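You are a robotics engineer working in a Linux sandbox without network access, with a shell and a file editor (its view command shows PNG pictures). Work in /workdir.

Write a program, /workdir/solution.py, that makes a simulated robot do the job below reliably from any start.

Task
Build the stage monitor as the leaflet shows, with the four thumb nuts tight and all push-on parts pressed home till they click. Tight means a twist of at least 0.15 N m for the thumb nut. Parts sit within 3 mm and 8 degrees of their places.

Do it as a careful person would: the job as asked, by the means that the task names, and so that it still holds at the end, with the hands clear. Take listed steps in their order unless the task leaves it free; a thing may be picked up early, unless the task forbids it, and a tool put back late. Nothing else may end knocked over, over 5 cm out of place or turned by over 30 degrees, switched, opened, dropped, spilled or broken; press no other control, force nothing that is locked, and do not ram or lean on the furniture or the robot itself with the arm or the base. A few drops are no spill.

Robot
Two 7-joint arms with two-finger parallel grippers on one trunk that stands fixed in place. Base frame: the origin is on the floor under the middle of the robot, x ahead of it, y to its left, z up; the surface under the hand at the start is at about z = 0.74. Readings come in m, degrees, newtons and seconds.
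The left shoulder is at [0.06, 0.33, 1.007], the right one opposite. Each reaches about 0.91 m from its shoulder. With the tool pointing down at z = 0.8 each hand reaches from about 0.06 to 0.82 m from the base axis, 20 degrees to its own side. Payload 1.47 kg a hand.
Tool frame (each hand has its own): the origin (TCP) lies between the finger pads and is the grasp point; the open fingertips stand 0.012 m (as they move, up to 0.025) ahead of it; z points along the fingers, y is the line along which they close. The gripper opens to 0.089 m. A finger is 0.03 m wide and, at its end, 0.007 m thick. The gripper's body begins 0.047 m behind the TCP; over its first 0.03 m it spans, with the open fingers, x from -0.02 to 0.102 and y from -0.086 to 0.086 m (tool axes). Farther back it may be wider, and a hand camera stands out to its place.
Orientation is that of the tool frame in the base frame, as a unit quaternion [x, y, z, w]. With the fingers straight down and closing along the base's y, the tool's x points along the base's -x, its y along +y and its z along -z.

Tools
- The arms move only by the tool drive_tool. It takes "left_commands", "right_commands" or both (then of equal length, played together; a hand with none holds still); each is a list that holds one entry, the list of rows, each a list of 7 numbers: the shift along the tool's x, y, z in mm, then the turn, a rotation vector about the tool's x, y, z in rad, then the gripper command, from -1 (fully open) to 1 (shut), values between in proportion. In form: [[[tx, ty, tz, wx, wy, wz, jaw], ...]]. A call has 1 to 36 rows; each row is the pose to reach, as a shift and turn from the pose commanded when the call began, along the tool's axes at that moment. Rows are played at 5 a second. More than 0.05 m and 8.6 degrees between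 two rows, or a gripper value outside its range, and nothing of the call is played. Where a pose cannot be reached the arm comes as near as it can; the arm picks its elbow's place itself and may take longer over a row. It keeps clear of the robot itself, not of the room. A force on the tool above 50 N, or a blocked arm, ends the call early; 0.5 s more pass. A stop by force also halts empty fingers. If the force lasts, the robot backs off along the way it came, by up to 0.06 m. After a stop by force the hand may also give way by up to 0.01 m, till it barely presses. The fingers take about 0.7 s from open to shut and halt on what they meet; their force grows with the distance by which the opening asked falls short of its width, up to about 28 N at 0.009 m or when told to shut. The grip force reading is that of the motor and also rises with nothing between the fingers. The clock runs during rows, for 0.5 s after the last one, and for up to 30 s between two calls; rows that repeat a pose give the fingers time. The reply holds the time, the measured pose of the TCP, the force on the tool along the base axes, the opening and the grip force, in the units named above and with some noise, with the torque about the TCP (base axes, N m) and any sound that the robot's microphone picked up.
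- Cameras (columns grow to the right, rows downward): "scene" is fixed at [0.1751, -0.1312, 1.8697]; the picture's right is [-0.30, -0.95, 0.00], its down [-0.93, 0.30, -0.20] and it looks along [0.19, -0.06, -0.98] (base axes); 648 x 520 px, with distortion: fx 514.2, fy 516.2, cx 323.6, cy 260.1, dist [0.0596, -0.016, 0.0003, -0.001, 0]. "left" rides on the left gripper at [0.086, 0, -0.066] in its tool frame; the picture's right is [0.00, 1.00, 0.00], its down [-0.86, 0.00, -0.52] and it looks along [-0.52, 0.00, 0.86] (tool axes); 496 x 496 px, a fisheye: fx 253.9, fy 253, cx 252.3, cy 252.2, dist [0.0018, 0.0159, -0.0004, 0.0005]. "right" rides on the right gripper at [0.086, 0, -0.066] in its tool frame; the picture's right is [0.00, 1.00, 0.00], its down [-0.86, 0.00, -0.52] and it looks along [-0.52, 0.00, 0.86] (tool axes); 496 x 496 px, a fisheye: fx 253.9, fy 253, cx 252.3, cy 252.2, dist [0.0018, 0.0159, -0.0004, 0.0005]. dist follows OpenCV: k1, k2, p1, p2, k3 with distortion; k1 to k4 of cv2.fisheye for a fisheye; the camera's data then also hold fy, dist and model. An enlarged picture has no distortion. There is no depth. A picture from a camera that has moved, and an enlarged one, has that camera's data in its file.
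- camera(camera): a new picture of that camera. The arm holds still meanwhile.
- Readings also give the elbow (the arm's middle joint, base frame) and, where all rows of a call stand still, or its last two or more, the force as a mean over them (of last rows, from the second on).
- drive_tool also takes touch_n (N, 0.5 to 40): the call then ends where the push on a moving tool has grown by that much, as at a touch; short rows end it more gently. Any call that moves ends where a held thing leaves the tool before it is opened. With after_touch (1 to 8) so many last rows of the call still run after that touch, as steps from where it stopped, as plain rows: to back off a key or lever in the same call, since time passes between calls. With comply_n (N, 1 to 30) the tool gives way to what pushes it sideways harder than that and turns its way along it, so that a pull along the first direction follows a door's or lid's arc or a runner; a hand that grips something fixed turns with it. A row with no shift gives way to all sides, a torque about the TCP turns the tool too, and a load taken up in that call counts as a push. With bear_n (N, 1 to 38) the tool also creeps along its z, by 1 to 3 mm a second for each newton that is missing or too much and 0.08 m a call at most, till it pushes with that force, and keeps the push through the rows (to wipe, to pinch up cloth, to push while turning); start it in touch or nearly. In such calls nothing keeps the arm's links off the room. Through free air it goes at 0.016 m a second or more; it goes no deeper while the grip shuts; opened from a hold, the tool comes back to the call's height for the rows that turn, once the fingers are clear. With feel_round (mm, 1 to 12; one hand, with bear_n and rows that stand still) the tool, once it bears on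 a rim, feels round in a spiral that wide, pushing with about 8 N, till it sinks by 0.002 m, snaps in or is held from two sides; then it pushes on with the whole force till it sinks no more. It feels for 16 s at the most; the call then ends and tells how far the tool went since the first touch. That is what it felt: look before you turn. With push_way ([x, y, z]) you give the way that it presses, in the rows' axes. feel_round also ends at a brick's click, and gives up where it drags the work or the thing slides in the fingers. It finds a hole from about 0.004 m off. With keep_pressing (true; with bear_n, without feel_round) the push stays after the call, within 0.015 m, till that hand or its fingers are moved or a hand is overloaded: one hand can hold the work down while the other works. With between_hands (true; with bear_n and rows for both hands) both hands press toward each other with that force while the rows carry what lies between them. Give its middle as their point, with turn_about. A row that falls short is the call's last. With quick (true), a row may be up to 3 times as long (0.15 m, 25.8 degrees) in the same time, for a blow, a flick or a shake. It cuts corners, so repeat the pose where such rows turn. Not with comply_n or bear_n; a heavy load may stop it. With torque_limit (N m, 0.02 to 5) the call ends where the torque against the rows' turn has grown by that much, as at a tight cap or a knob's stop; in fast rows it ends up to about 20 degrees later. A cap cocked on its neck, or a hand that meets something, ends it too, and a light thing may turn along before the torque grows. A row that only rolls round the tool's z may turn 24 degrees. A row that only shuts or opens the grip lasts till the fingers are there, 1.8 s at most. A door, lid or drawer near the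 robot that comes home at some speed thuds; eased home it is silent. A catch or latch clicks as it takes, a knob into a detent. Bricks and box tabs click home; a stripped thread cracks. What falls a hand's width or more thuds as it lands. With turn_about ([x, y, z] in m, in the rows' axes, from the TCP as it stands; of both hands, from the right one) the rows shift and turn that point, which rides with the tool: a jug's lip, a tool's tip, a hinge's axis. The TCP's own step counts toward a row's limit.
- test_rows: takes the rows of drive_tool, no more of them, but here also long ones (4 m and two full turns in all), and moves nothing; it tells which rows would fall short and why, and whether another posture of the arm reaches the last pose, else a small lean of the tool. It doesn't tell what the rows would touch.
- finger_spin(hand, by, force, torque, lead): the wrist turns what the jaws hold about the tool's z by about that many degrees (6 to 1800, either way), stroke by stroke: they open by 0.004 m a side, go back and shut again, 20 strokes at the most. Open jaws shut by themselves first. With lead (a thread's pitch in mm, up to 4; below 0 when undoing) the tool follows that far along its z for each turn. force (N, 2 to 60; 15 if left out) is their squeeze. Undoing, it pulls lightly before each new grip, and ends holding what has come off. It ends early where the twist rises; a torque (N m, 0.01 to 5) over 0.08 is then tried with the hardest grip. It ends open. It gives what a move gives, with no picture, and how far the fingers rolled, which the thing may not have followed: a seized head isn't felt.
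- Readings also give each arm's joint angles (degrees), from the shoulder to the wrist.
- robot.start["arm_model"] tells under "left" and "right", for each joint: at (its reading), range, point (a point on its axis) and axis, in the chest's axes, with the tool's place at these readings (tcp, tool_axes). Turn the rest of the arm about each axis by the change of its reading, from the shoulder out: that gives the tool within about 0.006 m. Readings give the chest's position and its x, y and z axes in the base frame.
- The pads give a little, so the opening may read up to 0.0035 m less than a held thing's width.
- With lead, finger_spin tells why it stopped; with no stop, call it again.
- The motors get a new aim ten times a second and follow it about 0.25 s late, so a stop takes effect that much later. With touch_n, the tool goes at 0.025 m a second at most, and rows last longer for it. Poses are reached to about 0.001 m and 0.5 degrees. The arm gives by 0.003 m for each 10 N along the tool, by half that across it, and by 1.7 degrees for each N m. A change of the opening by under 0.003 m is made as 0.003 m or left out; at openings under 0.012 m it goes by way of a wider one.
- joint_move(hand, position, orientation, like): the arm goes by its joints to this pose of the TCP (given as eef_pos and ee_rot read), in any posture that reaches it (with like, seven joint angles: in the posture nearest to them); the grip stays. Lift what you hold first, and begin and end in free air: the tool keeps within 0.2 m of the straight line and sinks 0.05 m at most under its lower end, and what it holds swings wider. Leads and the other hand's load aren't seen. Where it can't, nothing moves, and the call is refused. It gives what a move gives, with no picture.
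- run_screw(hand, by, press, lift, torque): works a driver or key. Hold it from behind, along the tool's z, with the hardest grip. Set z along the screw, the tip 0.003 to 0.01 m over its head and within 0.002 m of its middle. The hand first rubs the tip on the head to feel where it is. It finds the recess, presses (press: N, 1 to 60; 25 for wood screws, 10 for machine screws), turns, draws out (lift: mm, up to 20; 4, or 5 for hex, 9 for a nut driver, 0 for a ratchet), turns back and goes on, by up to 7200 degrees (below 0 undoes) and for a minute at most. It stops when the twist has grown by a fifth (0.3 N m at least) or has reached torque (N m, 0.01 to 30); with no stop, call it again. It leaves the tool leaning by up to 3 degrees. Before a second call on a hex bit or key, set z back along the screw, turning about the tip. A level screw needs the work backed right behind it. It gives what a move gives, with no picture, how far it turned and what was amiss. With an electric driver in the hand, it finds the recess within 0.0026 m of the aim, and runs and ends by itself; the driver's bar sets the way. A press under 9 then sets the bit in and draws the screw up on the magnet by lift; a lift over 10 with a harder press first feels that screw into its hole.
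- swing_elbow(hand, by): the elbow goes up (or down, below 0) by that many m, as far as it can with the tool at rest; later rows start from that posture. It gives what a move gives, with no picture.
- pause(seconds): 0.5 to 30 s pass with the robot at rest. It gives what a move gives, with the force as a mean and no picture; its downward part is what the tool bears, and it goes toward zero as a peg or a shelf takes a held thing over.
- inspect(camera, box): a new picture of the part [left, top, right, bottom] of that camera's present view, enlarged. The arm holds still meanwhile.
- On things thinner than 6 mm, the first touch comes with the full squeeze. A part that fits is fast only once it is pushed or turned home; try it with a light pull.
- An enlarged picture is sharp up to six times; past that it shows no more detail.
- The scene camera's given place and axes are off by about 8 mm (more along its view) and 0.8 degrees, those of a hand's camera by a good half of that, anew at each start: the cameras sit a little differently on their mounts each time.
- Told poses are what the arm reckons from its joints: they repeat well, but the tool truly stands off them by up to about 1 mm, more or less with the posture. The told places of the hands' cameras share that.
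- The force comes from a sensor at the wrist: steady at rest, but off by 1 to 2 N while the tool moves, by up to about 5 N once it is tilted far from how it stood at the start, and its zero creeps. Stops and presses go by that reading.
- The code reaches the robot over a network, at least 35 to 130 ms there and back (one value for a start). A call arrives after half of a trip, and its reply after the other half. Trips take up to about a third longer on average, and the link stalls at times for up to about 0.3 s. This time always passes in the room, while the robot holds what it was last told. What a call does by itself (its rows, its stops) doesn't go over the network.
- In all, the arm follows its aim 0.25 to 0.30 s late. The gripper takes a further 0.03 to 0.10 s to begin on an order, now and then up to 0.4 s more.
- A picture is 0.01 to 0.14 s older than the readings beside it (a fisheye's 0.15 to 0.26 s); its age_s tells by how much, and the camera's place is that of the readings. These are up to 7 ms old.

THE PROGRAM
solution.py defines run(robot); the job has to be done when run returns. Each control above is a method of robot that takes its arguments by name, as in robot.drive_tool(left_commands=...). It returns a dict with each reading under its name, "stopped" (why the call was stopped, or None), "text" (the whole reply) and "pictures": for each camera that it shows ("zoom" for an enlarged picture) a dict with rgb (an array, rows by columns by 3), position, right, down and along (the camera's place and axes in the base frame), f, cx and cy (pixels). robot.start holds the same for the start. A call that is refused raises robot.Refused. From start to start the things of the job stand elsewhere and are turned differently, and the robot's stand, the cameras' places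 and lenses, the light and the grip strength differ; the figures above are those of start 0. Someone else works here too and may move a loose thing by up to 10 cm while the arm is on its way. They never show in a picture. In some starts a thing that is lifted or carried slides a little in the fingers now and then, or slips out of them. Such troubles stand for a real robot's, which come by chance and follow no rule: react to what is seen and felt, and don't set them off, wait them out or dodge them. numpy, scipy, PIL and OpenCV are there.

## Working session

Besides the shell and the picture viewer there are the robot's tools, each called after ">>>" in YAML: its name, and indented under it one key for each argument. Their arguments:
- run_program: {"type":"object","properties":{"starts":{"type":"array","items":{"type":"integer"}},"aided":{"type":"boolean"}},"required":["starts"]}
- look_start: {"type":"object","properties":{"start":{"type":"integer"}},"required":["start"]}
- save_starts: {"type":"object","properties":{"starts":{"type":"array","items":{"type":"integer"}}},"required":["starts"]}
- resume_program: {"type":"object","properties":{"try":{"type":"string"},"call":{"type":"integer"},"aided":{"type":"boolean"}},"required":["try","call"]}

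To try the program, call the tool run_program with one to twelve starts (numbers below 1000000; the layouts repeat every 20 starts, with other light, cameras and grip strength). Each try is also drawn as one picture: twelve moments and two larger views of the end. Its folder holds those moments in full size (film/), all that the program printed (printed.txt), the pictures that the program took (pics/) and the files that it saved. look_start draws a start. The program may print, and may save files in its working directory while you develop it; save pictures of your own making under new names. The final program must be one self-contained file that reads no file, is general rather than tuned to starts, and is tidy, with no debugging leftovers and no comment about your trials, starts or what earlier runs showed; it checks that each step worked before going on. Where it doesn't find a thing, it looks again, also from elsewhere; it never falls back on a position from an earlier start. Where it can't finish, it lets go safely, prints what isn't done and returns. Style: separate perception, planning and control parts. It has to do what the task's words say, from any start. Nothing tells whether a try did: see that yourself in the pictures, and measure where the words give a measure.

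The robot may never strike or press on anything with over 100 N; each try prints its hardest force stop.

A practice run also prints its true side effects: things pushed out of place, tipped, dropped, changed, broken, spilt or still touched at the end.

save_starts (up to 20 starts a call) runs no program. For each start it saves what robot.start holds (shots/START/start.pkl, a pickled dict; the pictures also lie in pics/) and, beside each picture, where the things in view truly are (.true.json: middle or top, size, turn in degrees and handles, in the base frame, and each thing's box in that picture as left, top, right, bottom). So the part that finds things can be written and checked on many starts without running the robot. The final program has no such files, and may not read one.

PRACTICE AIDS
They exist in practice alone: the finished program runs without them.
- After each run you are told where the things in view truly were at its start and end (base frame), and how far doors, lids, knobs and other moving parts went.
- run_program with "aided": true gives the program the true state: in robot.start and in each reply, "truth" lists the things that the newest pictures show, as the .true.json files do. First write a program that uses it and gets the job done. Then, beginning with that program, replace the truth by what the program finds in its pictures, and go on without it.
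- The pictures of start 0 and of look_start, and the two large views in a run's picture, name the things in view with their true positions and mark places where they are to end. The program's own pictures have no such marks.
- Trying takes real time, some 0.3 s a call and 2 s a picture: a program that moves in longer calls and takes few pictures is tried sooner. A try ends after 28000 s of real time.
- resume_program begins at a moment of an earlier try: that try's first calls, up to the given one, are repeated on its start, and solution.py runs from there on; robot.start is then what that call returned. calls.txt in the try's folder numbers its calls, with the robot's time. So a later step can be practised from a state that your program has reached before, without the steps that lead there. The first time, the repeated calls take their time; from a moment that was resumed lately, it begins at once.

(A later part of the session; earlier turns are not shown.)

View /workdir/start0/pics/000_scene.png

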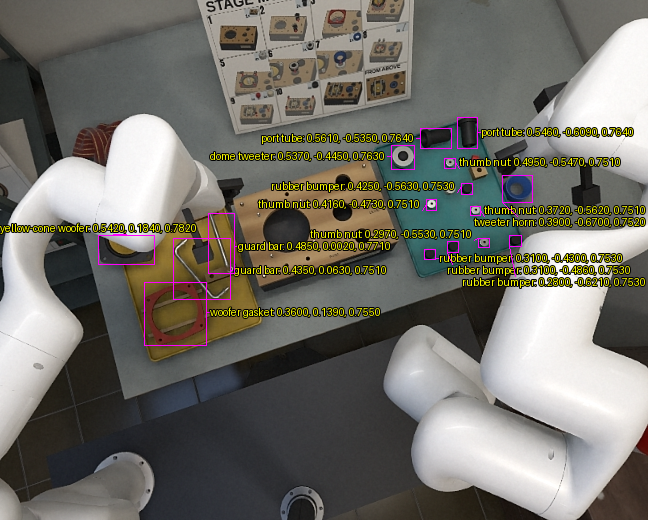

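```bash
cd /workdir; ls runs; ls runs/016_start4; cat dev/wrap.py dev/data.py; cut -c1-170 runs/016_start4/log.txt | head -330
```

```text
002_start5
003_start5
004_start12
005_start12
006_start12
007_start12
008_start12
009_start12
011_start0
011_start1
011_start10
011_start11
011_start2
011_start3
011_start4
011_start5
011_start6
011_start7
011_start8
011_start9
012_start12
012_start13
012_start14
012_start15
012_start16
012_start17
012_start18
012_start19
013_start3
014_start3
015_start3
015_start5
016_start0
016_start1
016_start10
016_start2
016_start4
016_start5
016_start6
016_start7
016_start8
016_start9
calls.txt
film
film.png
log.pkl
log.txt
pics
printed.txt
solution.py


# ---------------------------------------------------------------- dev logging
import pickle as _pk, time as _tm, traceback as _tb
class Logged:
    def __init__(s,r):
        s._r=r;s.start=r.start;s.Refused=r.Refused;s.n=0;s.t=r.start['t'];s.log=[('start',{},s.strip(r.start))];s.f=open('log.txt','w');s.w0=_tm.time();s.notes=[]
        Logged.me=s
    def strip(s,r):
        o={k:v for k,v in r.items() if k!='pictures'}
        o['pictures']={c:{k:v for k,v in p.items() if k!='rgb'} for c,p in r.get('pictures',{}).items()}
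        return o
    def say(s,*a): s.f.write('# '+' '.join(map(str,a))+'\n');s.f.flush()
    def note(s,tag,**kw): s.notes.append((s.n,tag,kw))
    def save(s,end=True):
        _pk.dump((s.log,s.notes),open('log.pkl','wb'));end and s.say('wall %.0f sim %.0f calls %d'%(_tm.time()-s.w0,s.t,s.n))
    def __getattr__(s,k):
        def f(**kw):
            try: r=getattr(s._r,k)(**kw)
            except s.Refused as e:
                s.say('REFUSED',k,str(e)[:300]);raise
            s.n+=1;s.t=r.get('t',s.t);s.log.append((k,kw,s.strip(r)))
            if k not in('camera','inspect'):
                h=kw.get('hand') or ('left' if 'left_commands' in kw else 'right')
                ex=[l[:200] for l in r['text'].split('\n') if not l.startswith(('left_','right_','chest','t:','stops so far','stopped in row','truth')) and 'joints allow' not in l]
                st=r['stopped'];st='' if not st else 'TOUCH' if 'changed' in st else st[:110]
                R=Rotation.from_quat(r[h+'_ee_rot']).as_matrix() if h+'_ee_rot' in r else None
                if R is not None: s.f.write('%d %.0f %s %s p %s h%.0f t%.0f F %s gap %.1f %s %s %s\n'%(s.n,s.t,h[0],k[:5],np.round(np.array(r[h+'_eef_pos'])*1e3,1).tolist(),bearing(R[:,0]),angle_between(R[:,2],-UP),np.round(r[h+'_contact_force']).astype(int).tolist(),r[h+'_finger_gap']*1e3,{a:b for a,b in kw.items() if a not in('hand','position','orientation','like','left_commands','right_commands')} or '',st,ex or ''));s.f.flush()
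            return r
        return f
def say(*a): Logged.me.say(*a)
def note(tag,**kw): Logged.me.note(tag,**kw)
_inner=run
_print=print
def print(*a):
    say('>>',*a)
def run(robot):
    robot=Logged(robot)
    try: _inner(robot)
    except Exception:
        say(_tb.format_exc());_print(_tb.format_exc())
    finally: robot.save()
import pickle,glob,os,numpy as np,cv2
np.set_printoptions(suppress=True,precision=2,linewidth=170)
class Run:
    def __init__(s,d):
        s.d=d;s.log,s.notes=pickle.load(open(d+'/log.pkl','rb'))
        fs=sorted((f for f in glob.glob(d+'/pics/*.png') if not os.path.basename(f).startswith('000')),key=lambda f:int(os.path.basename(f).split('_')[0]))
        s.files=dict(zip([n for n,l in enumerate(s.log) if l[0] in('camera','inspect')],fs))
    def pic(s,n):
        (c,p),=s.log[n][2]['pictures'].items();p=dict(p)
        p['rgb']=cv2.imread(s.files[n])[...,::-1].copy();return p
    def tagged(s,tag,side=None): return [n for n,t,k in s.notes if t==tag and (side is None or k.get('side')==side)]
    def truth(s,n=None):
        g=lambda r:(lambda t:t['things'] if isinstance(t,dict) else t)(r.get('truth') or [])
        if n is not None: return g(s.log[n][2])
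        o={}
        for k,a,r in s.log:
            for t in g(r): o[t['name'],tuple(t['centre'])]=t
        return list(o.values())
def survey(k): return Run(glob.glob('/workdir/runs/01[12]_start%d'%k)[0])
1 2 l joint p [300.0, 230.0, 1049.6] h-180 t0 F [0, 0, 0] gap 88.8   
2 8 r joint p [484.0, -256.2, 1099.5] h180 t8 F [0, 0, -1] gap 88.8   
3 9 r pause p [484.0, -256.4, 1100.5] h180 t8 F [0, 0, 0] gap 88.8 {'seconds': 0.5}  
5 17 r drive p [484.0, -256.4, 1100.5] h180 t8 F [0, 1, 0] gap 0.0   
6 18 r joint p [456.2, -254.1, 1050.0] h180 t0 F [0, 0, 0] gap 0.0   
7 19 r pause p [456.0, -254.1, 1050.1] h180 t0 F [0, 0, 0] gap 0.0 {'seconds': 0.5}  
11 25 r joint p [435.7, -303.8, 979.7] h-90 t0 F [0, 1, 0] gap 0.0   
12 26 r pause p [435.7, -303.8, 979.8] h-90 t0 F [0, 1, 0] gap 0.0 {'seconds': 0.5}  
16 28 r joint p [416.0, -204.3, 1050.0] h-0 t0 F [0, 0, 0] gap 0.0   
17 29 r pause p [415.9, -204.1, 1049.9] h-0 t0 F [0, 0, 0] gap 0.0 {'seconds': 0.5}  
21 32 r joint p [435.8, -204.2, 979.7] h90 t0 F [0, 0, 0] gap 0.0   
22 33 r pause p [435.7, -204.2, 979.8] h90 t0 F [0, 0, 0] gap 0.0 {'seconds': 0.5}  
26 38 r joint p [450.0, -290.0, 1000.1] h-135 t0 F [0, 1, -1] gap 0.0   
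27 39 r pause p [450.0, -289.9, 999.8] h-135 t0 F [0, 0, 0] gap 0.0 {'seconds': 0.5}  
# calib [1.5 3.9 -5.9] [-0.25 -0.18 -0.58] [440.0 -255.0 840.0] 0.05 [1.00 0.94 0.99 0.93 1.00 0.94 0.99 1.00 0.96 0.89]
# board ['[0.660 -0.575 1.140][0.984 0.057 1.140]']
31 42 r joint p [459.2, -586.2, 1049.8] h180 t0 F [0, 0, 0] gap 0.0   
32 43 r pause p [460.2, -585.3, 1050.2] h180 t0 F [0, 0, 0] gap 0.0 {'seconds': 0.5}  
# search [0.44 -0.58 0.74] missing ['woofer', 'gasket', 'guard bar'] weak []
54 51 r joint p [301.2, -685.3, 1050.0] h180 t0 F [0, 0, 0] gap 0.0   
55 53 l drive p [300.0, 230.0, 1049.7] h-180 t0 F [0, 0, 0] gap 0.0   
56 55 l joint p [428.3, -206.2, 1044.2] h-179 t16 F [0, 0, -1] gap 0.0   
57 56 r pause p [301.1, -685.3, 1050.1] h180 t0 F [0, 0, -1] gap 0.0 {'seconds': 0.5}  
61 59 l joint p [421.4, -271.7, 969.8] h-91 t16 F [0, 0, 0] gap 0.0   
62 60 r pause p [301.1, -685.4, 1050.1] h180 t0 F [0, 0, -1] gap 0.0 {'seconds': 0.5}  
66 63 l joint p [403.2, -181.2, 1046.0] h0 t8 F [0, 0, -1] gap 0.0   
67 64 r pause p [301.0, -685.4, 1050.1] h180 t0 F [0, 0, -1] gap 0.0 {'seconds': 0.5}  
71 66 l joint p [440.0, -205.6, 980.0] h90 t0 F [0, 0, 0] gap 0.0   
72 67 r pause p [301.0, -685.4, 1050.0] h180 t0 F [0, 0, -1] gap 0.0 {'seconds': 0.5}  
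76 73 l joint p [431.7, -253.2, 993.0] h-135 t16 F [0, 0, 0] gap 0.0   
77 74 r pause p [301.0, -685.4, 1050.1] h180 t0 F [0, 0, 0] gap 0.0 {'seconds': 0.5}  
# calib [-0.2 -1.7 -2.8] [-0.06 -0.08 0.31] [440.6 -255.3 840.0] 0.10 [1.00 0.94 1.00 0.97 1.00 1.00 1.00 1.00 1.00 0.93]
81 77 l joint p [460.8, 75.1, 1049.6] h180 t0 F [0, 0, 0] gap 0.0   
82 78 r pause p [301.1, -685.3, 1050.1] h180 t0 F [0, 0, -1] gap 0.0 {'seconds': 0.5}  
# search [0.44 0.07 0.74] missing [] weak []
# ==== port tube (-62, -82, -48.5) call 88
# PICK r [537 -650 774] t0 c0.3(g0.0 p0.0 u0.1) gap52 h60/135 t0/0 lift0.3
89 90 l joint p [299.8, 174.5, 1049.8] h180 t0 F [0, 0, -1] gap 0.0   
90 93 r drive p [299.8, -685.4, 1050.0] h180 t0 F [0, 0, 0] gap 52.1   
91 98 r joint p [537.8, -650.3, 942.7] h60 t1 F [0, 0, 0] gap 52.1   
92 99 r pause p [537.6, -650.2, 942.8] h60 t1 F [0, 0, 0] gap 52.1 {'seconds': 0.5}  
# sight port tube [94] s0.88 [-0.6 -0.7 -0.1] [0.1 -0.3 -0.0] at [536.7 -650.4 774.0] t0
95 101 r drive p [536.8, -650.3, 838.2] h60 t0 F [0, 1, -1] gap 52.1   
96 102 r pause p [536.9, -650.3, 838.5] h60 t0 F [0, 0, -1] gap 52.1 {'seconds': 0.5}  
# sight port tube [94, 98] s0.88 [-0.0 -0.0 0.1] [0.0 -0.1 0.1] at [536.7 -650.4 774.1] t0
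99 105 r drive p [537.1, -650.4, 817.3] h60 t0 F [0, 1, -1] gap 52.1 {'touch_n': 5}  
#    feel 5 short -0.2 side [0.4 0.1] 
100 106 r drive p [536.8, -650.7, 817.5] h60 t0 F [1, 0, 0] gap 42.0   
101 111 r drive p [378.5, -337.1, 919.8] h135 t0 F [0, 0, -1] gap 42.0   
102 112 r pause p [378.5, -337.2, 919.6] h135 t0 F [0, 0, -1] gap 42.0 {'seconds': 0.5}  
# sight_cabinet cabinet [103] s0.90 [-1.1 0.2 -0.3] [0.0 0.0 -0.0] at [439.5 -255.2 798.2] t0
# sight_load port tube [104] s0.70 [-0.6 -0.2 0.2] [0.2 0.7 0.0] at [378.5 -337.5 876.0] t1
105 113 r drive p [377.0, -336.5, 915.5] h135 t1 F [0, 0, 0] gap 42.0   
106 119 r drive p [377.6, -337.2, 864.5] h135 t1 F [0, 0, 0] gap 42.0 {'touch_n': 4} TOUCH 
#    feel 4 short 1.7 side [0.5 -0.6] T
#    IN port tube 0 0.5
107 120 r drive p [377.6, -337.2, 864.5] h135 t1 F [0, 0, -1] gap 52.1   
108 122 r drive p [377.1, -336.9, 894.6] h135 t1 F [0, 1, -1] gap 52.1   
109 123 r drive p [377.1, -337.0, 894.6] h135 t1 F [0, 1, -2] gap 27.9   
110 125 r drive p [378.6, -337.6, 890.3] h135 t0 F [0, 1, 0] gap 27.9   
111 128 r drive p [377.4, -336.9, 875.4] h135 t0 F [0, 0, 0] gap 27.9 {'touch_n': 4} TOUCH 
#    feel 4 short 5.0 side [-0.2 0.3] T
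112 130 r drive p [378.3, -337.1, 875.2] h135 t0 F [1, 0, 2] gap 28.3 {'touch_n': 20} TOUCH 
#    feel 20 short 18.8 side [0.7 0.1] T
113 131 r drive p [376.9, -337.4, 879.2] h135 t0 F [0, 0, 0] gap 28.3   
114 133 r drive p [378.2, -337.3, 875.4] h135 t0 F [0, 0, 0] gap 28.3 {'touch_n': 4} TOUCH 
#    feel 4 short 5.0 side [0.6 -0.1] T
# press port tube clicks 0 high 1.0
115 136 r drive p [377.2, -337.4, 945.1] h135 t0 F [0, 0, -1] gap 28.3   
116 137 r pause p [377.1, -337.4, 944.9] h135 t0 F [0, 0, -1] gap 28.3 {'seconds': 0.5}  
# inspect port tube [118] s0.71 [1.0 0.2 -0.3] [0.0 0.0 0.2] at [378.6 -337.0 820.1] t0
# ==== port tube (62, -82, -48.5) call 118
# PICK r [562 -564 764] t84 c1.2(g0.2 p0.0 u0.8) gap52 h99/105 t6/78 lift15.3
119 139 r drive p [377.1, -337.4, 944.9] h135 t0 F [0, 0, -1] gap 52.5   
120 141 r joint p [558.1, -541.3, 944.6] h99 t6 F [0, 0, -1] gap 52.5   
121 142 r pause p [558.0, -541.4, 944.6] h99 t6 F [0, 1, -1] gap 52.5 {'seconds': 0.5}  
# sight port tube [123] s0.94 [2.7 -0.1 -0.4] [-0.3 0.1 -1.1] at [564.3 -564.3 763.4] t84
124 146 r drive p [561.4, -543.3, 823.0] h98 t6 F [0, 0, 0] gap 52.5   
125 147 r pause p [561.4, -543.2, 822.9] h98 t6 F [0, 0, 0] gap 52.5 {'seconds': 0.5}  
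# sight port tube [123, 127] s0.99 [-0.2 -0.2 -0.7] [-0.8 0.2 0.1] at [564.1 -564.5 762.7] t85
128 150 r drive p [561.9, -543.0, 784.3] h98 t6 F [0, 0, 0] gap 52.5 {'touch_n': 5}  
#    feel 5 short -0.2 side [0.9 -0.3] 
129 152 r drive p [561.9, -543.0, 784.4] h98 t6 F [0, 0, 0] gap 41.6   
130 157 r drive p [505.4, -355.7, 898.0] h105 t79 F [2, 2, 0] gap 41.6   
131 158 r pause p [505.5, -355.7, 897.9] h105 t79 F [2, 2, 0] gap 41.6 {'seconds': 0.5}  
# sight_cabinet cabinet [132] s0.71 [-0.0 0.1 -0.2] [0.0 0.0 -0.0] at [439.6 -255.0 798.3] t0
# sight_load port tube [133] s0.76 [-1.4 -0.3 -0.0] [0.0 -0.6 0.7] at [500.2 -337.5 872.9] t1
134 159 r drive p [507.0, -355.9, 896.6] h109 t80 F [2, 2, -1] gap 41.6   
135 164 r drive p [506.6, -355.7, 859.3] h108 t80 F [2, 2, 1] gap 41.6 {'touch_n': 4}  
#    feel 4 short 0.2 side [-0.1 -0.0] 
#    IN port tube 0 14.0
136 165 r drive p [506.6, -355.7, 859.2] h108 t80 F [2, 2, 0] gap 52.5   
137 166 r drive p [506.5, -355.4, 889.3] h108 t80 F [2, 2, 0] gap 52.5   
138 168 r drive p [506.0, -355.6, 965.6] h108 t80 F [1, 2, 0] gap 52.5   
139 171 r joint p [501.6, -337.0, 945.3] h0 t0 F [0, 1, -1] gap 52.5   
140 173 r drive p [501.7, -337.1, 945.2] h0 t0 F [1, 0, -1] gap 27.5   
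141 175 r drive p [501.4, -336.6, 890.5] h-0 t0 F [0, 0, -1] gap 27.5   
142 178 r drive p [501.6, -336.6, 875.4] h0 t0 F [0, 0, 0] gap 27.5 {'touch_n': 4} TOUCH 
#    feel 4 short 4.8 side [-0.0 0.4] T
143 180 r drive p [502.0, -336.6, 875.3] h0 t0 F [0, 0, 1] gap 27.5 {'touch_n': 20} TOUCH 
#    feel 20 short 18.7 side [0.4 0.4] T
144 181 r drive p [500.9, -337.7, 879.5] h-0 t0 F [1, 1, -1] gap 27.5   
145 183 r drive p [501.3, -337.7, 875.3] h-0 t0 F [0, 0, 1] gap 27.5 {'touch_n': 4} TOUCH 
#    feel 4 short 4.7 side [-0.3 -0.7] T
# press port tube clicks 0 high 0.7
146 185 r drive p [501.4, -337.5, 945.0] h-0 t0 F [0, 1, -1] gap 27.5   
147 186 r pause p [501.3, -337.5, 944.9] h-0 t0 F [1, 1, -1] gap 27.5 {'seconds': 0.5}  
# inspect port tube [149] s0.71 [-0.5 -0.4 -0.4] [0.0 -0.1 0.0] at [501.1 -337.4 820.2] t0
# ==== gasket (0, 62, 0) call 149
# PICK l [358 90 757] t0 c1.1(g0.0 p0.3 u0.6) gap21 h-0/0 t0/0 lift1.9
150 190 r joint p [299.7, -684.9, 1050.5] h180 t0 F [0, 0, -1] gap 27.5   
151 191 l drive p [299.8, 174.5, 1049.8] h180 t0 F [0, 0, 0] gap 20.8   
152 195 l joint p [357.5, 140.7, 944.7] h0 t0 F [0, 0, 0] gap 20.8   
153 196 r pause p [300.0, -684.7, 1050.3] h-180 t0 F [0, 0, -1] gap 27.5 {'seconds': 0.5}  
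# sight gasket [155] s0.92 [1.4 1.0 0.2] [-0.1 0.1 0.1] at [359.1 90.7 757.3] t0
156 199 l drive p [360.3, 141.8, 796.6] h0 t0 F [0, 0, 0] gap 20.8   
157 200 r pause p [300.0, -684.8, 1050.3] h-180 t0 F [0, 0, -1] gap 27.5 {'seconds': 0.5}  
# sight gasket [155, 159] s0.69 [-0.1 0.2 -0.6] [-0.0 0.2 0.2] at [359.0 90.9 756.7] t0
160 203 l drive p [358.6, 143.3, 778.9] h0 t0 F [1, 0, 0] gap 20.8 {'touch_n': 5}  
#    feel 5 short 0.8 side [-0.2 0.9] 
161 204 l drive p [358.6, 143.4, 778.9] h0 t0 F [0, 0, 0] gap 9.2   
162 208 l drive p [440.3, -141.7, 887.3] h0 t0 F [1, 0, -1] gap 9.2   
163 209 r pause p [300.1, -684.9, 1050.2] h-180 t0 F [0, 1, -1] gap 27.5 {'seconds': 0.5}  
# sight_cabinet cabinet [164] s0.60 [0.9 -0.1 -0.2] [0.0 0.0 0.0] at [440.5 -255.1 798.3] t0
# sight_load gasket [165] s0.72 [-0.1 0.2 -0.0] [0.2 0.6 -0.0] at [440.9 -193.1 865.0] t1
166 211 l drive p [440.1, -142.1, 884.1] h-0 t1 F [0, 0, 0] gap 9.2   
167 212 l drive p [440.5, -142.0, 882.3] h-0 t1 F [1, 0, 0] gap 9.2 {'touch_n': 4} TOUCH 
#    feel 4 short 17.4 side [0.1 -0.5] T
168 213 l drive p [439.8, -141.2, 887.0] h0 t1 F [0, 0, 0] gap 9.2   
169 215 l drive p [441.1, -140.9, 887.9] h-0 t1 F [1, 0, -1] gap 9.2   
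170 216 r pause p [300.2, -684.9, 1050.2] h-180 t0 F [1, 1, -1] gap 27.5 {'seconds': 0.5}  
# sight_cabinet cabinet [171] s0.60 [-0.2 0.2 0.1] [0.0 0.0 0.0] at [440.3 -254.9 798.6] t0
# sight_load gasket [172] s0.75 [-0.2 0.2 -0.0] [-0.1 -0.1 -0.1] at [440.6 -192.6 865.6] t0
173 217 l drive p [440.2, -141.8, 885.1] h-0 t1 F [0, 0, 0] gap 9.2   
174 219 l drive p [440.6, -141.9, 881.7] h-0 t1 F [0, 0, 0] gap 9.2 {'touch_n': 4} TOUCH 
#    feel 4 short 16.6 side [0.2 -0.7] T
175 227 l drive p [439.0, -138.4, 865.8] h-1 t1 F [1, 0, 0] gap 9.2 {'bear_n': 8, 'feel_round': 3.0, 'push_way': [0.00999959001680931, -3.999836006723724e-05, 0.999950002
#    round short [-1.44523268  2.82075492  1.07703318]
#    IN gasket 1 1.1
176 228 l drive p [438.7, -138.5, 865.9] h-1 t1 F [0, 0, 0] gap 21.2   
177 230 l drive p [438.9, -138.0, 944.8] h-1 t1 F [0, 0, 0] gap 21.2   
178 231 r pause p [300.1, -684.9, 1050.2] h-180 t0 F [0, 1, -1] gap 27.5 {'seconds': 0.5}  
# inspect gasket [180] s0.82 [-1.0 2.2 0.4] [-0.1 0.2 0.1] at [439.3 -190.7 843.0] t0
# ==== woofer (0, 62, -41) call 180
# PICK l [524 106 783] t0 c0.3(g0.0 p0.0 u0.2) gap32 h92/90 t0/0 lift0.0
181 232 l drive p [438.9, -138.0, 944.6] h-1 t1 F [0, 0, 0] gap 32.3   
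182 234 l joint p [524.8, 106.1, 944.7] h93 t0 F [0, 0, 0] gap 32.3   
183 236 r pause p [299.9, -684.9, 1050.1] h-180 t0 F [1, 0, -1] gap 27.5 {'seconds': 0.5}  
# sight woofer [185] s0.98 [1.7 1.1 0.1] [0.1 -0.0 0.0] at [526.2 106.8 783.0] t0
186 238 l drive p [525.5, 106.3, 856.6] h92 t0 F [0, 0, 0] gap 32.3   
187 239 r pause p [299.9, -684.9, 1050.1] h-180 t0 F [1, 0, -1] gap 27.5 {'seconds': 0.5}  
# sight woofer [185, 189] s0.97 [0.0 -0.0 -0.6] [-0.3 0.0 -0.0] at [526.2 106.7 782.4] t0
190 242 l drive p [526.1, 106.6, 822.3] h92 t0 F [0, 0, 0] gap 32.3 {'touch_n': 5}  
#    feel 5 short -0.0 side [-0.0 -0.2] 
191 244 l drive p [525.6, 106.5, 822.4] h92 t0 F [-1, 0, 1] gap 22.1   
192 247 l drive p [440.3, -192.9, 922.8] h90 t0 F [0, 0, -4] gap 22.1   
193 248 r pause p [300.0, -684.9, 1050.0] h-180 t0 F [1, 1, 0] gap 27.5 {'seconds': 0.5}  
# sight_cabinet cabinet [194] s0.34 [-1.1 1.0 -0.2] [0.0 0.0 0.1] at [439.3 -254.0 798.3] t0
# sight_load woofer [195] s0.91 [-0.1 0.5 0.4] [0.1 0.3 -0.1] at [440.7 -192.3 882.4] t0
196 250 l drive p [438.4, -192.0, 920.2] h90 t0 F [0, 0, -4] gap 22.1   
197 255 l drive p [439.5, -192.0, 876.6] h90 t0 F [0, 1, -2] gap 22.1 {'touch_n': 4}  
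#    feel 4 short 1.8 side [1.0 0.1] 
#    IN woofer 0 0.3
198 256 l drive p [439.2, -192.0, 874.4] h90 t0 F [0, 0, 0] gap 32.3   
199 258 l drive p [438.9, -192.4, 945.2] h90 t0 F [0, 0, 0] gap 32.3   
200 259 r pause p [299.9, -684.9, 1050.1] h-180 t0 F [1, 0, -1] gap 27.5 {'seconds': 0.5}  
# inspect woofer [202] s0.92 [0.5 -0.1 1.0] [-0.3 -0.0 -0.1] at [439.6 -192.0 836.9] t0
# ==== thumb nut (-45, 17, 8.5) call 202
# PICK r [426 -557 751] t0 c0.4(g0.0 p0.0 u0.3) gap31 h-60/30 t0/0 lift0.0
203 266 l joint p [299.5, 175.9, 1049.9] h180 t0 F [0, 0, 0] gap 32.3   
204 267 r drive p [300.0, -684.8, 1050.1] h-180 t0 F [0, 0, -1] gap 31.5   
205 270 r joint p [425.8, -556.4, 944.8] h-60 t0 F [0, 0, -1] gap 31.5   
206 271 r pause p [425.7, -556.4, 945.0] h-60 t0 F [1, 0, -1] gap 31.5 {'seconds': 0.5}  
# sight thumb nut [208] s0.96 [-0.3 -0.2 0.1] [-0.0 -0.0 -0.2] at [425.5 -556.7 750.9] t0
209 274 r drive p [426.1, -556.9, 793.1] h-60 t0 F [1, 0, -1] gap 31.5   
210 275 r pause p [426.2, -557.0, 793.3] h-60 t0 F [1, 0, -1] gap 31.5 {'seconds': 0.5}  
# sight thumb nut [208, 212] s0.90 [-0.0 0.0 -0.1] [-0.1 -0.0 -0.3] at [425.5 -556.7 750.9] t0
213 277 r drive p [425.5, -556.2, 773.6] h-60 t0 F [1, 0, -1] gap 31.5 {'touch_n': 5}  
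#    feel 5 short 0.1 side [0.0 0.5] 
214 279 r drive p [425.5, -556.3, 773.7] h-60 t0 F [1, 0, -1] gap 20.4   
215 283 r drive p [393.1, -237.7, 893.6] h30 t0 F [1, 0, -1] gap 20.4   
216 284 r pause p [393.2, -237.8, 893.7] h30 t0 F [1, 0, -1] gap 20.4 {'seconds': 0.5}  
# sight_cabinet cabinet [217] s0.60 [-0.6 0.3 -0.3] [0.0 0.0 0.0] at [438.8 -253.7 798.2] t0
# sight_load thumb nut [218] s0.94 [-0.7 -0.0 -0.1] [-0.0 -0.4 -0.0] at [392.8 -237.9 871.0] t0
219 285 r drive p [393.7, -237.3, 887.5] h31 t1 F [1, 0, -1] gap 20.4   
220 286 r drive p [393.6, -237.1, 884.4] h31 t1 F [1, 0, -1] gap 20.4 {'touch_n': 4} TOUCH 
#    feel 4 short 9.2 side [-0.3 -0.4] T
221 293 r drive p [393.6, -237.3, 880.7] h30 t0 F [1, 0, 0] gap 19.9 {'bear_n': 8, 'feel_round': 3.0, 'push_way': [-0.011568928535391631, -0.003164971122635638, 0.9999280
#    round short [-0.30215817 -0.55621601  3.97354426]
#    IN thumb nut 0 4.0
222 294 r drive p [393.5, -237.3, 880.7] h30 t0 F [1, 0, -1] gap 31.3   
223 356 r finge p [394.0, -237.7, 877.4] h170 t1 F [1, 1, -1] gap 31.3 {'by': 1800, 'force': 15, 'torque': 0.22, 'lead': 0.8}  ['fingers rolled: 1120.0', 'strokes: 7']
224 434 r finge p [393.6, -237.8, 874.6] h-126 t1 F [1, 1, -2] gap 31.3 {'by': 1800, 'force': 15, 'torque': 0.22, 'lead': 0.8} the twist at the wrist rose to the torque a
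225 436 r drive p [393.6, -238.2, 945.3] h-126 t1 F [1, 0, -2] gap 31.3   
226 437 r pause p [393.5, -238.2, 945.1] h-126 t1 F [1, 0, -2] gap 31.3 {'seconds': 0.5}  
# inspect thumb nut [228] s0.97 [0.2 -0.3 0.2] [0.0 0.0 0.1] at [393.9 -237.1 854.3] t0
# ==== thumb nut (45, 107, 8.5) call 228
# PICK r [380 -480 751] t0 c0.4(g0.0 p0.0 u0.3) gap31 h-0/90 t0/0 lift0.0
229 438 r drive p [393.5, -238.2, 945.2] h-126 t1 F [1, 0, -2] gap 31.3   
230 442 r joint p [380.1, -479.5, 944.7] h0 t0 F [1, 0, -2] gap 31.3   
231 443 r pause p [380.1, -479.3, 944.8] h-0 t0 F [1, 1, -2] gap 31.3 {'seconds': 0.5}  
# sight thumb nut [233] s0.97 [-0.3 -0.6 0.1] [0.0 -0.0 -0.1] at [379.5 -480.2 751.0] t0
234 446 r drive p [378.6, -481.1, 794.3] h-0 t0 F [1, 1, -1] gap 31.3   
235 447 r pause p [378.7, -481.1, 794.4] h-0 t0 F [1, 1, -1] gap 31.3 {'seconds': 0.5}  
# sight thumb nut [233, 237] s0.97 [0.1 0.1 0.5] [-0.0 -0.0 -0.3] at [379.6 -480.1 751.5] t0
238 450 r drive p [379.7, -480.5, 774.0] h-0 t0 F [1, 1, -1] gap 31.3 {'touch_n': 5}  
#    feel 5 short -0.1 side [0.1 -0.4] 
239 451 r drive p [379.8, -480.9, 773.2] h-0 t0 F [0, 0, 0] gap 20.8   
240 455 r drive p [484.0, -146.2, 891.5] h90 t0 F [1, 0, -1] gap 20.8   
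241 456 r pause p [484.1, -146.3, 891.5] h90 t0 F [1, 0, -1] gap 20.8 {'seconds': 0.5}  
# sight_cabinet cabinet [242] s0.61 [-0.2 -0.6 -0.2] [0.0 0.0 -0.0] at [438.5 -254.2 798.3] t0
# sight_load thumb nut [243] s0.90 [-0.3 0.1 -0.1] [0.0 -0.2 -0.0] at [484.2 -146.7 869.9] t0
244 458 r drive p [483.7, -146.9, 887.4] h90 t0 F [1, 0, -1] gap 20.8   
245 459 r drive p [483.7, -146.6, 880.9] h90 t0 F [2, 0, -1] gap 20.8 {'touch_n': 4} TOUCH 
#    feel 4 short 6.6 side [0.8 -0.0] T
#    IN thumb nut 0 5.1
246 460 r drive p [483.0, -145.9, 881.0] h90 t0 F [1, 0, -1] gap 30.9   
247 461 r drive p [483.4, -148.0, 882.1] h90 t0 F [1, 0, -1] gap 30.9   
248 523 r finge p [484.8, -146.6, 880.2] h-130 t1 F [1, 1, -1] gap 31.9 {'by': 1800, 'force': 15, 'torque': 0.22, 'lead': 0.8}  ['fingers rolled: 1120.0', 'strokes: 7']
249 598 r finge p [484.1, -147.1, 877.2] h-48 t1 F [0, 0, -2] gap 31.9 {'by': 1800, 'force': 15, 'torque': 0.22, 'lead': 0.8} the twist at the wrist rose to the torque as
250 600 r drive p [483.9, -146.7, 945.0] h-48 t1 F [1, 0, -2] gap 31.9   
251 601 r pause p [483.9, -146.7, 944.8] h-48 t1 F [0, 0, -2] gap 31.9 {'seconds': 0.5}  
# inspect thumb nut [253] s0.95 [0.6 0.0 0.0] [-0.1 -0.0 -0.1] at [483.7 -147.0 854.2] t0
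# ==== thumb nut (-45, 107, 8.5) call 253
# PICK r [597 -644 746] t0 c2.2(g1.5 p0.3 u0.3) gap31 h-0/0 t0/0 lift0.0
254 603 r drive p [483.9, -146.7, 944.9] h-48 t1 F [1, 0, -2] gap 31.9   
255 606 r joint p [607.1, -644.3, 944.7] h-0 t0 F [0, 1, -2] gap 31.9   
256 607 r pause p [607.5, -643.5, 944.7] h-0 t0 F [0, 1, -2] gap 31.9 {'seconds': 0.5}  
# sight thumb nut [258] s0.99 [-1.3 -0.9 0.2] [-0.0 -0.0 -0.0] at [595.3 -644.5 746.1] t0
259 610 r drive p [605.1, -644.5, 788.9] h0 t0 F [1, 0, -2] gap 31.9   
260 611 r pause p [605.2, -644.5, 789.2] h0 t0 F [0, 0, -2] gap 31.9 {'seconds': 0.5}  
# sight thumb nut [258, 262] s0.94 [0.2 0.2 0.6] [-0.0 0.0 0.1] at [595.4 -644.3 746.7] t0
263 613 r drive p [606.5, -644.3, 768.8] h-0 t0 F [1, 0, -2] gap 31.9 {'touch_n': 5}  
#    feel 5 short -0.5 side [0.1 0.1] 
264 614 r drive p [606.3, -644.4, 768.8] h-0 t0 F [0, 1, -2] gap 20.8   
265 620 r drive p [405.4, -147.0, 893.7] h0 t0 F [0, 0, -2] gap 20.8   
266 621 r pause p [405.6, -147.1, 893.9] h0 t0 F [0, 0, -2] gap 20.8 {'seconds': 0.5}  
# sight_cabinet cabinet [267] s0.56 [0.6 -0.2 -0.0] [0.0 0.0 0.1] at [439.3 -254.4 798.5] t0
# sight_load thumb nut [268] s0.89 [0.5 0.2 -0.0] [0.0 -0.9 -0.3] at [395.1 -147.2 872.0] t1
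269 622 r drive p [403.5, -148.0, 888.1] h-0 t1 F [0, 0, -2] gap 20.8   
270 623 r drive p [403.8, -147.4, 884.7] h-0 t1 F [0, 0, -2] gap 20.8 {'touch_n': 4} TOUCH 
#    feel 4 short 9.8 side [0.1 -0.1] T
271 630 r drive p [402.9, -148.3, 881.4] h0 t1 F [0, 0, -1] gap 20.8 {'bear_n': 8, 'feel_round': 3.0, 'push_way': [-0.020005659337857473, -0.0019197753862798055, 0.999798
#    round short [-0.8211196  -0.95502627  5.00194905]
#    IN thumb nut 0 5.0
272 631 r drive p [402.9, -148.2, 881.4] h0 t1 F [0, 1, -2] gap 30.9   
273 632 r drive p [393.0, -147.6, 882.3] h0 t0 F [1, 0, -2] gap 30.9   
274 694 r finge p [393.4, -148.5, 879.9] h-170 t1 F [1, 0, -2] gap 31.9 {'by': 1800, 'force': 15, 'torque': 0.22, 'lead': 0.8}  ['fingers rolled: 1070.0', 'strokes: 7']
275 763 r finge p [393.6, -148.7, 876.6] h-170 t1 F [1, 0, -2] gap 32.3 {'by': 1800, 'force': 15, 'torque': 0.22, 'lead': 0.8}  ['fingers rolled: 1080.0', 'strokes: 7']
276 783 r finge p [393.2, -148.7, 876.5] h-22 t1 F [1, 0, -2] gap 31.3 {'by': 1800, 'force': 15, 'torque': 0.22, 'lead': 0.8} the twist at the wrist rose to the torque as
277 785 r drive p [393.1, -148.5, 945.2] h-22 t1 F [1, 1, -2] gap 31.3   
278 786 r pause p [393.1, -148.5, 945.0] h-22 t1 F [1, 1, -2] gap 31.3 {'seconds': 0.5}  
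# inspect thumb nut [280] s0.93 [-0.7 -0.9 0.1] [-0.0 -0.0 0.2] at [393.0 -148.5 854.4] t0
# ==== thumb nut (45, 17, 8.5) call 280
# PICK r [393 -675 751] t0 c2.2(g1.5 p0.3 u0.3) gap31 h-90/15 t0/0 lift0.0
281 788 r drive p [393.1, -148.5, 945.0] h-22 t1 F [1, 1, -2] gap 31.3   
282 790 r joint p [394.1, -662.5, 945.0] h-90 t0 F [0, 0, -2] gap 31.3   
283 791 r pause p [394.1, -662.5, 944.9] h-90 t0 F [1, 0, -2] gap 31.3 {'seconds': 0.5}  
# sight thumb nut [285] s0.95 [-0.3 0.5 0.1] [-0.0 0.0 0.2] at [392.5 -674.2 751.0] t0
286 795 r drive p [391.7, -664.1, 793.6] h-90 t0 F [1, 0, -2] gap 31.3   
287 796 r pause p [391.9, -664.0, 793.6] h-90 t0 F [1, 0, -2] gap 31.3 {'seconds': 0.5}  
# sight thumb nut [285, 289] s0.87 [-0.0 -0.0 0.2] [-0.0 0.0 0.1] at [392.5 -674.2 751.2] t0
290 798 r drive p [392.9, -663.4, 774.5] h-90 t0 F [1, 1, -1] gap 31.3 {'touch_n': 5}  
#    feel 5 short 0.6 side [0.4 -0.2] 
291 799 r drive p [392.7, -663.3, 774.1] h-90 t0 F [1, 0, -2] gap 20.4   
292 804 r drive p [473.1, -240.3, 892.7] h15 t0 F [1, 1, -2] gap 20.4   
293 805 r pause p [473.2, -240.5, 892.9] h15 t0 F [1, 1, -2] gap 20.4 {'seconds': 0.5}  
# sight_cabinet cabinet [294] s0.57 [-0.0 -0.7 0.2] [0.0 0.0 0.0] at [439.3 -255.1 798.7] t0
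# sight_load thumb nut [295] s0.96 [-0.8 -0.0 -0.1] [0.0 0.5 -0.0] at [483.0 -237.8 870.2] t1
296 806 r drive p [474.7, -240.7, 888.6] h15 t1 F [0, 0, -2] gap 20.4   
297 808 r drive p [474.5, -240.6, 884.0] h16 t1 F [0, 0, -2] gap 20.4 {'touch_n': 4} TOUCH 
#    feel 4 short 8.2 side [-0.2 -0.2] T
#    IN thumb nut 0 6.7
298 809 r drive p [474.5, -240.6, 884.0] h16 t1 F [1, 0, -2] gap 31.3   
299 810 r drive p [484.1, -238.0, 884.1] h16 t0 F [0, 0, -2] gap 31.3   
300 870 r finge p [484.4, -238.0, 881.7] h-135 t0 F [1, 0, -2] gap 31.5 {'by': 1800, 'force': 15, 'torque': 0.22, 'lead': 0.8}  ['fingers rolled: 1050.0', 'strokes: 7']
301 939 r finge p [484.1, -238.3, 879.0] h-135 t1 F [1, 0, -2] gap 31.3 {'by': 1800, 'force': 15, 'torque': 0.22, 'lead': 0.8}  ['fingers rolled: 1080.0', 'strokes: 7']
302 959 r finge p [483.7, -238.5, 878.8] h19 t0 F [1, 0, -2] gap 31.3 {'by': 1800, 'force': 15, 'torque': 0.22, 'lead': 0.8} the twist at the wrist rose to the torque ask
303 961 r drive p [483.6, -238.3, 944.2] h19 t0 F [1, 0, -2] gap 31.3   
304 962 r pause p [483.6, -238.3, 944.0] h19 t0 F [1, 0, -2] gap 31.3 {'seconds': 0.5}  
# inspect thumb nut [306] s0.94 [-0.2 -0.6 0.2] [0.0 -0.0 0.1] at [483.9 -238.4 854.7] t0
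# ==== tweeter (0, -60, -19) call 306
# PICK r [536 -495 761] t0 c0.2(g0.0 p0.0 u0.1) gap60 h-15/30 t0/0 lift0.8
307 964 r drive p [483.6, -238.3, 944.0] h19 t0 F [1, 0, -3] gap 60.5   
308 966 r joint p [536.1, -494.2, 940.4] h-15 t0 F [2, 0, -2] gap 60.5   
309 967 r pause p [536.2, -494.1, 940.4] h-15 t0 F [1, 0, -2] gap 60.5 {'seconds': 0.5}  
# sight tweeter [311] s1.00 [0.8 -0.3 0.6] [0.0 0.2 -0.2] at [537.2 -495.2 761.2] t0
312 970 r drive p [537.3, -496.1, 811.5] h-15 t0 F [1, 0, -2] gap 60.5   
313 972 r pause p [537.3, -496.0, 811.6] h-15 t0 F [1, 0, -2] gap 60.5 {'seconds': 0.5}  
# sight tweeter [311, 315] s0.87 [-0.1 0.0 -1.0] [-0.1 -0.1 0.2] at [537.1 -495.2 760.2] t0
316 974 r drive p [537.1, -495.4, 786.9] h-15 t0 F [1, 0, -2] gap 60.5 {'touch_n': 5}  
#    feel 5 short -0.1 side [0.2 -0.2] 
317 976 r drive p [537.1, -495.3, 787.0] h-15 t0 F [1, 0, -2] gap 50.0   
318 979 r drive p [439.4, -315.2, 887.1] h30 t0 F [2, 0, -4] gap 50.0   
319 980 r pause p [439.4, -315.2, 887.2] h30 t0 F [2, 0, -4] gap 50.0 {'seconds': 0.5}  
# sight_cabinet cabinet [320] s0.48 [-0.6 0.0 0.0] [0.0 0.0 0.0] at [438.6 -255.1 798.5] t0
# sight_load tweeter [321] s0.65 [-0.0 -0.1 0.0] [0.0 -0.1 0.1] at [439.1 -315.1 860.4] t0
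322 981 r drive p [439.2, -315.3, 884.8] h31 t0 F [1, 0, -3] gap 50.0   
323 984 r drive p [440.1, -315.0, 863.0] h31 t0 F [1, 0, -1] gap 50.0 {'touch_n': 4} TOUCH 
#    feel 4 short 1.0 side [0.9 0.2] T
#    IN tweeter 0 0.3
324 986 r drive p [440.1, -315.0, 863.0] h31 t0 F [1, 0, -2] gap 60.1   
325 987 r drive p [439.7, -314.5, 892.8] h31 t0 F [1, 0, -2] gap 60.1   
326 988 r drive p [439.7, -314.5, 892.8] h31 t0 F [1, 0, -2] gap 27.9   
327 991 r drive p [439.3, -316.0, 892.0] h0 t0 F [1, 0, -2] gap 27.9   
328 994 r drive p [439.2, -314.8, 874.4] h0 t0 F [1, 0, -1] gap 27.9 {'touch_n': 4} TOUCH 
#    feel 4 short 2.9 side [0.1 0.3] T
329 996 r drive p [439.7, -314.6, 874.4] h0 t0 F [1, 0, -2] gap 27.9 {'touch_n': 20} TOUCH 
#    feel 20 short 16.9 side [0.6 0.5] T
330 997 r drive p [438.6, -316.1, 880.3] h0 t0 F [1, 1, -2] gap 27.9   
331 999 r drive p [438.6, -314.9, 874.6] h0 t0 F [2, 1, -2] gap 27.9 {'touch_n': 4} TOUCH 
#    feel 4 short 3.1 side [-0.5 0.2] T
# press tweeter clicks 0 high -0.9
332 1001 r drive p [438.9, -315.2, 944.2] h0 t0 F [1, 0, -2] gap 27.9   
333 1002 r pause p [438.8, -315.2, 944.0] h0 t0 F [1, 1, -2] gap 27.9 {'seconds': 0.5}  
# inspect tweeter [335] s1.00 [1.5 0.0 -0.0] [-0.0 -0.0 0.0] at [440.6 -315.1 835.9] t0
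# ==== horn (0, -60, 0) call 335
# PICK r [455 -495 758] t0 c0.5(g0.0 p0.0 u0.4) gap68 h-30/15 t0/0 lift2.5
336 1004 r drive p [438.8, -315.1, 944.0] h0 t0 F [1, 0, -2] gap 68.0   
337 1005 r joint p [454.1, -496.6, 939.2] h-30 t0 F [1, 0, -2] gap 68.0   
338 1006 r pause p [455.0, -494.9, 939.7] h-30 t0 F [1, 0, -2] gap 68.0 {'seconds': 0.5}  
# sight horn [340] s0.93 [0.1 -0.7 -0.1] [-0.0 0.0 0.0] at [454.8 -495.5 757.7] t0
341 1009 r drive p [454.9, -495.3, 802.1] h-30 t0 F [1, 1, -2] gap 68.0   
342 1010 r pause p [454.9, -495.4, 802.4] h-30 t0 F [1, 1, -2] gap 68.0 {'seconds': 0.5}  
# sight horn [340, 344] s0.88 [-0.0 0.1 -0.1] [0.0 -0.2 0.0] at [454.8 -495.4 757.5] t0
345 1013 r drive p [454.5, -495.1, 775.4] h-30 t0 F [1, 1, -2] gap 68.0 {'touch_n': 5}  
#    feel 5 short -0.2 side [-0.4 0.3] 
346 1014 r drive p [454.5, -495.0, 775.5] h-30 t0 F [1, 1, -2] gap 58.0   
347 1018 r drive p [439.0, -315.2, 892.2] h15 t0 F [1, 0, -2] gap 58.0   
348 1019 r pause p [439.1, -315.4, 892.4] h15 t0 F [1, 0, -2] gap 58.0 {'seconds': 0.5}  
```

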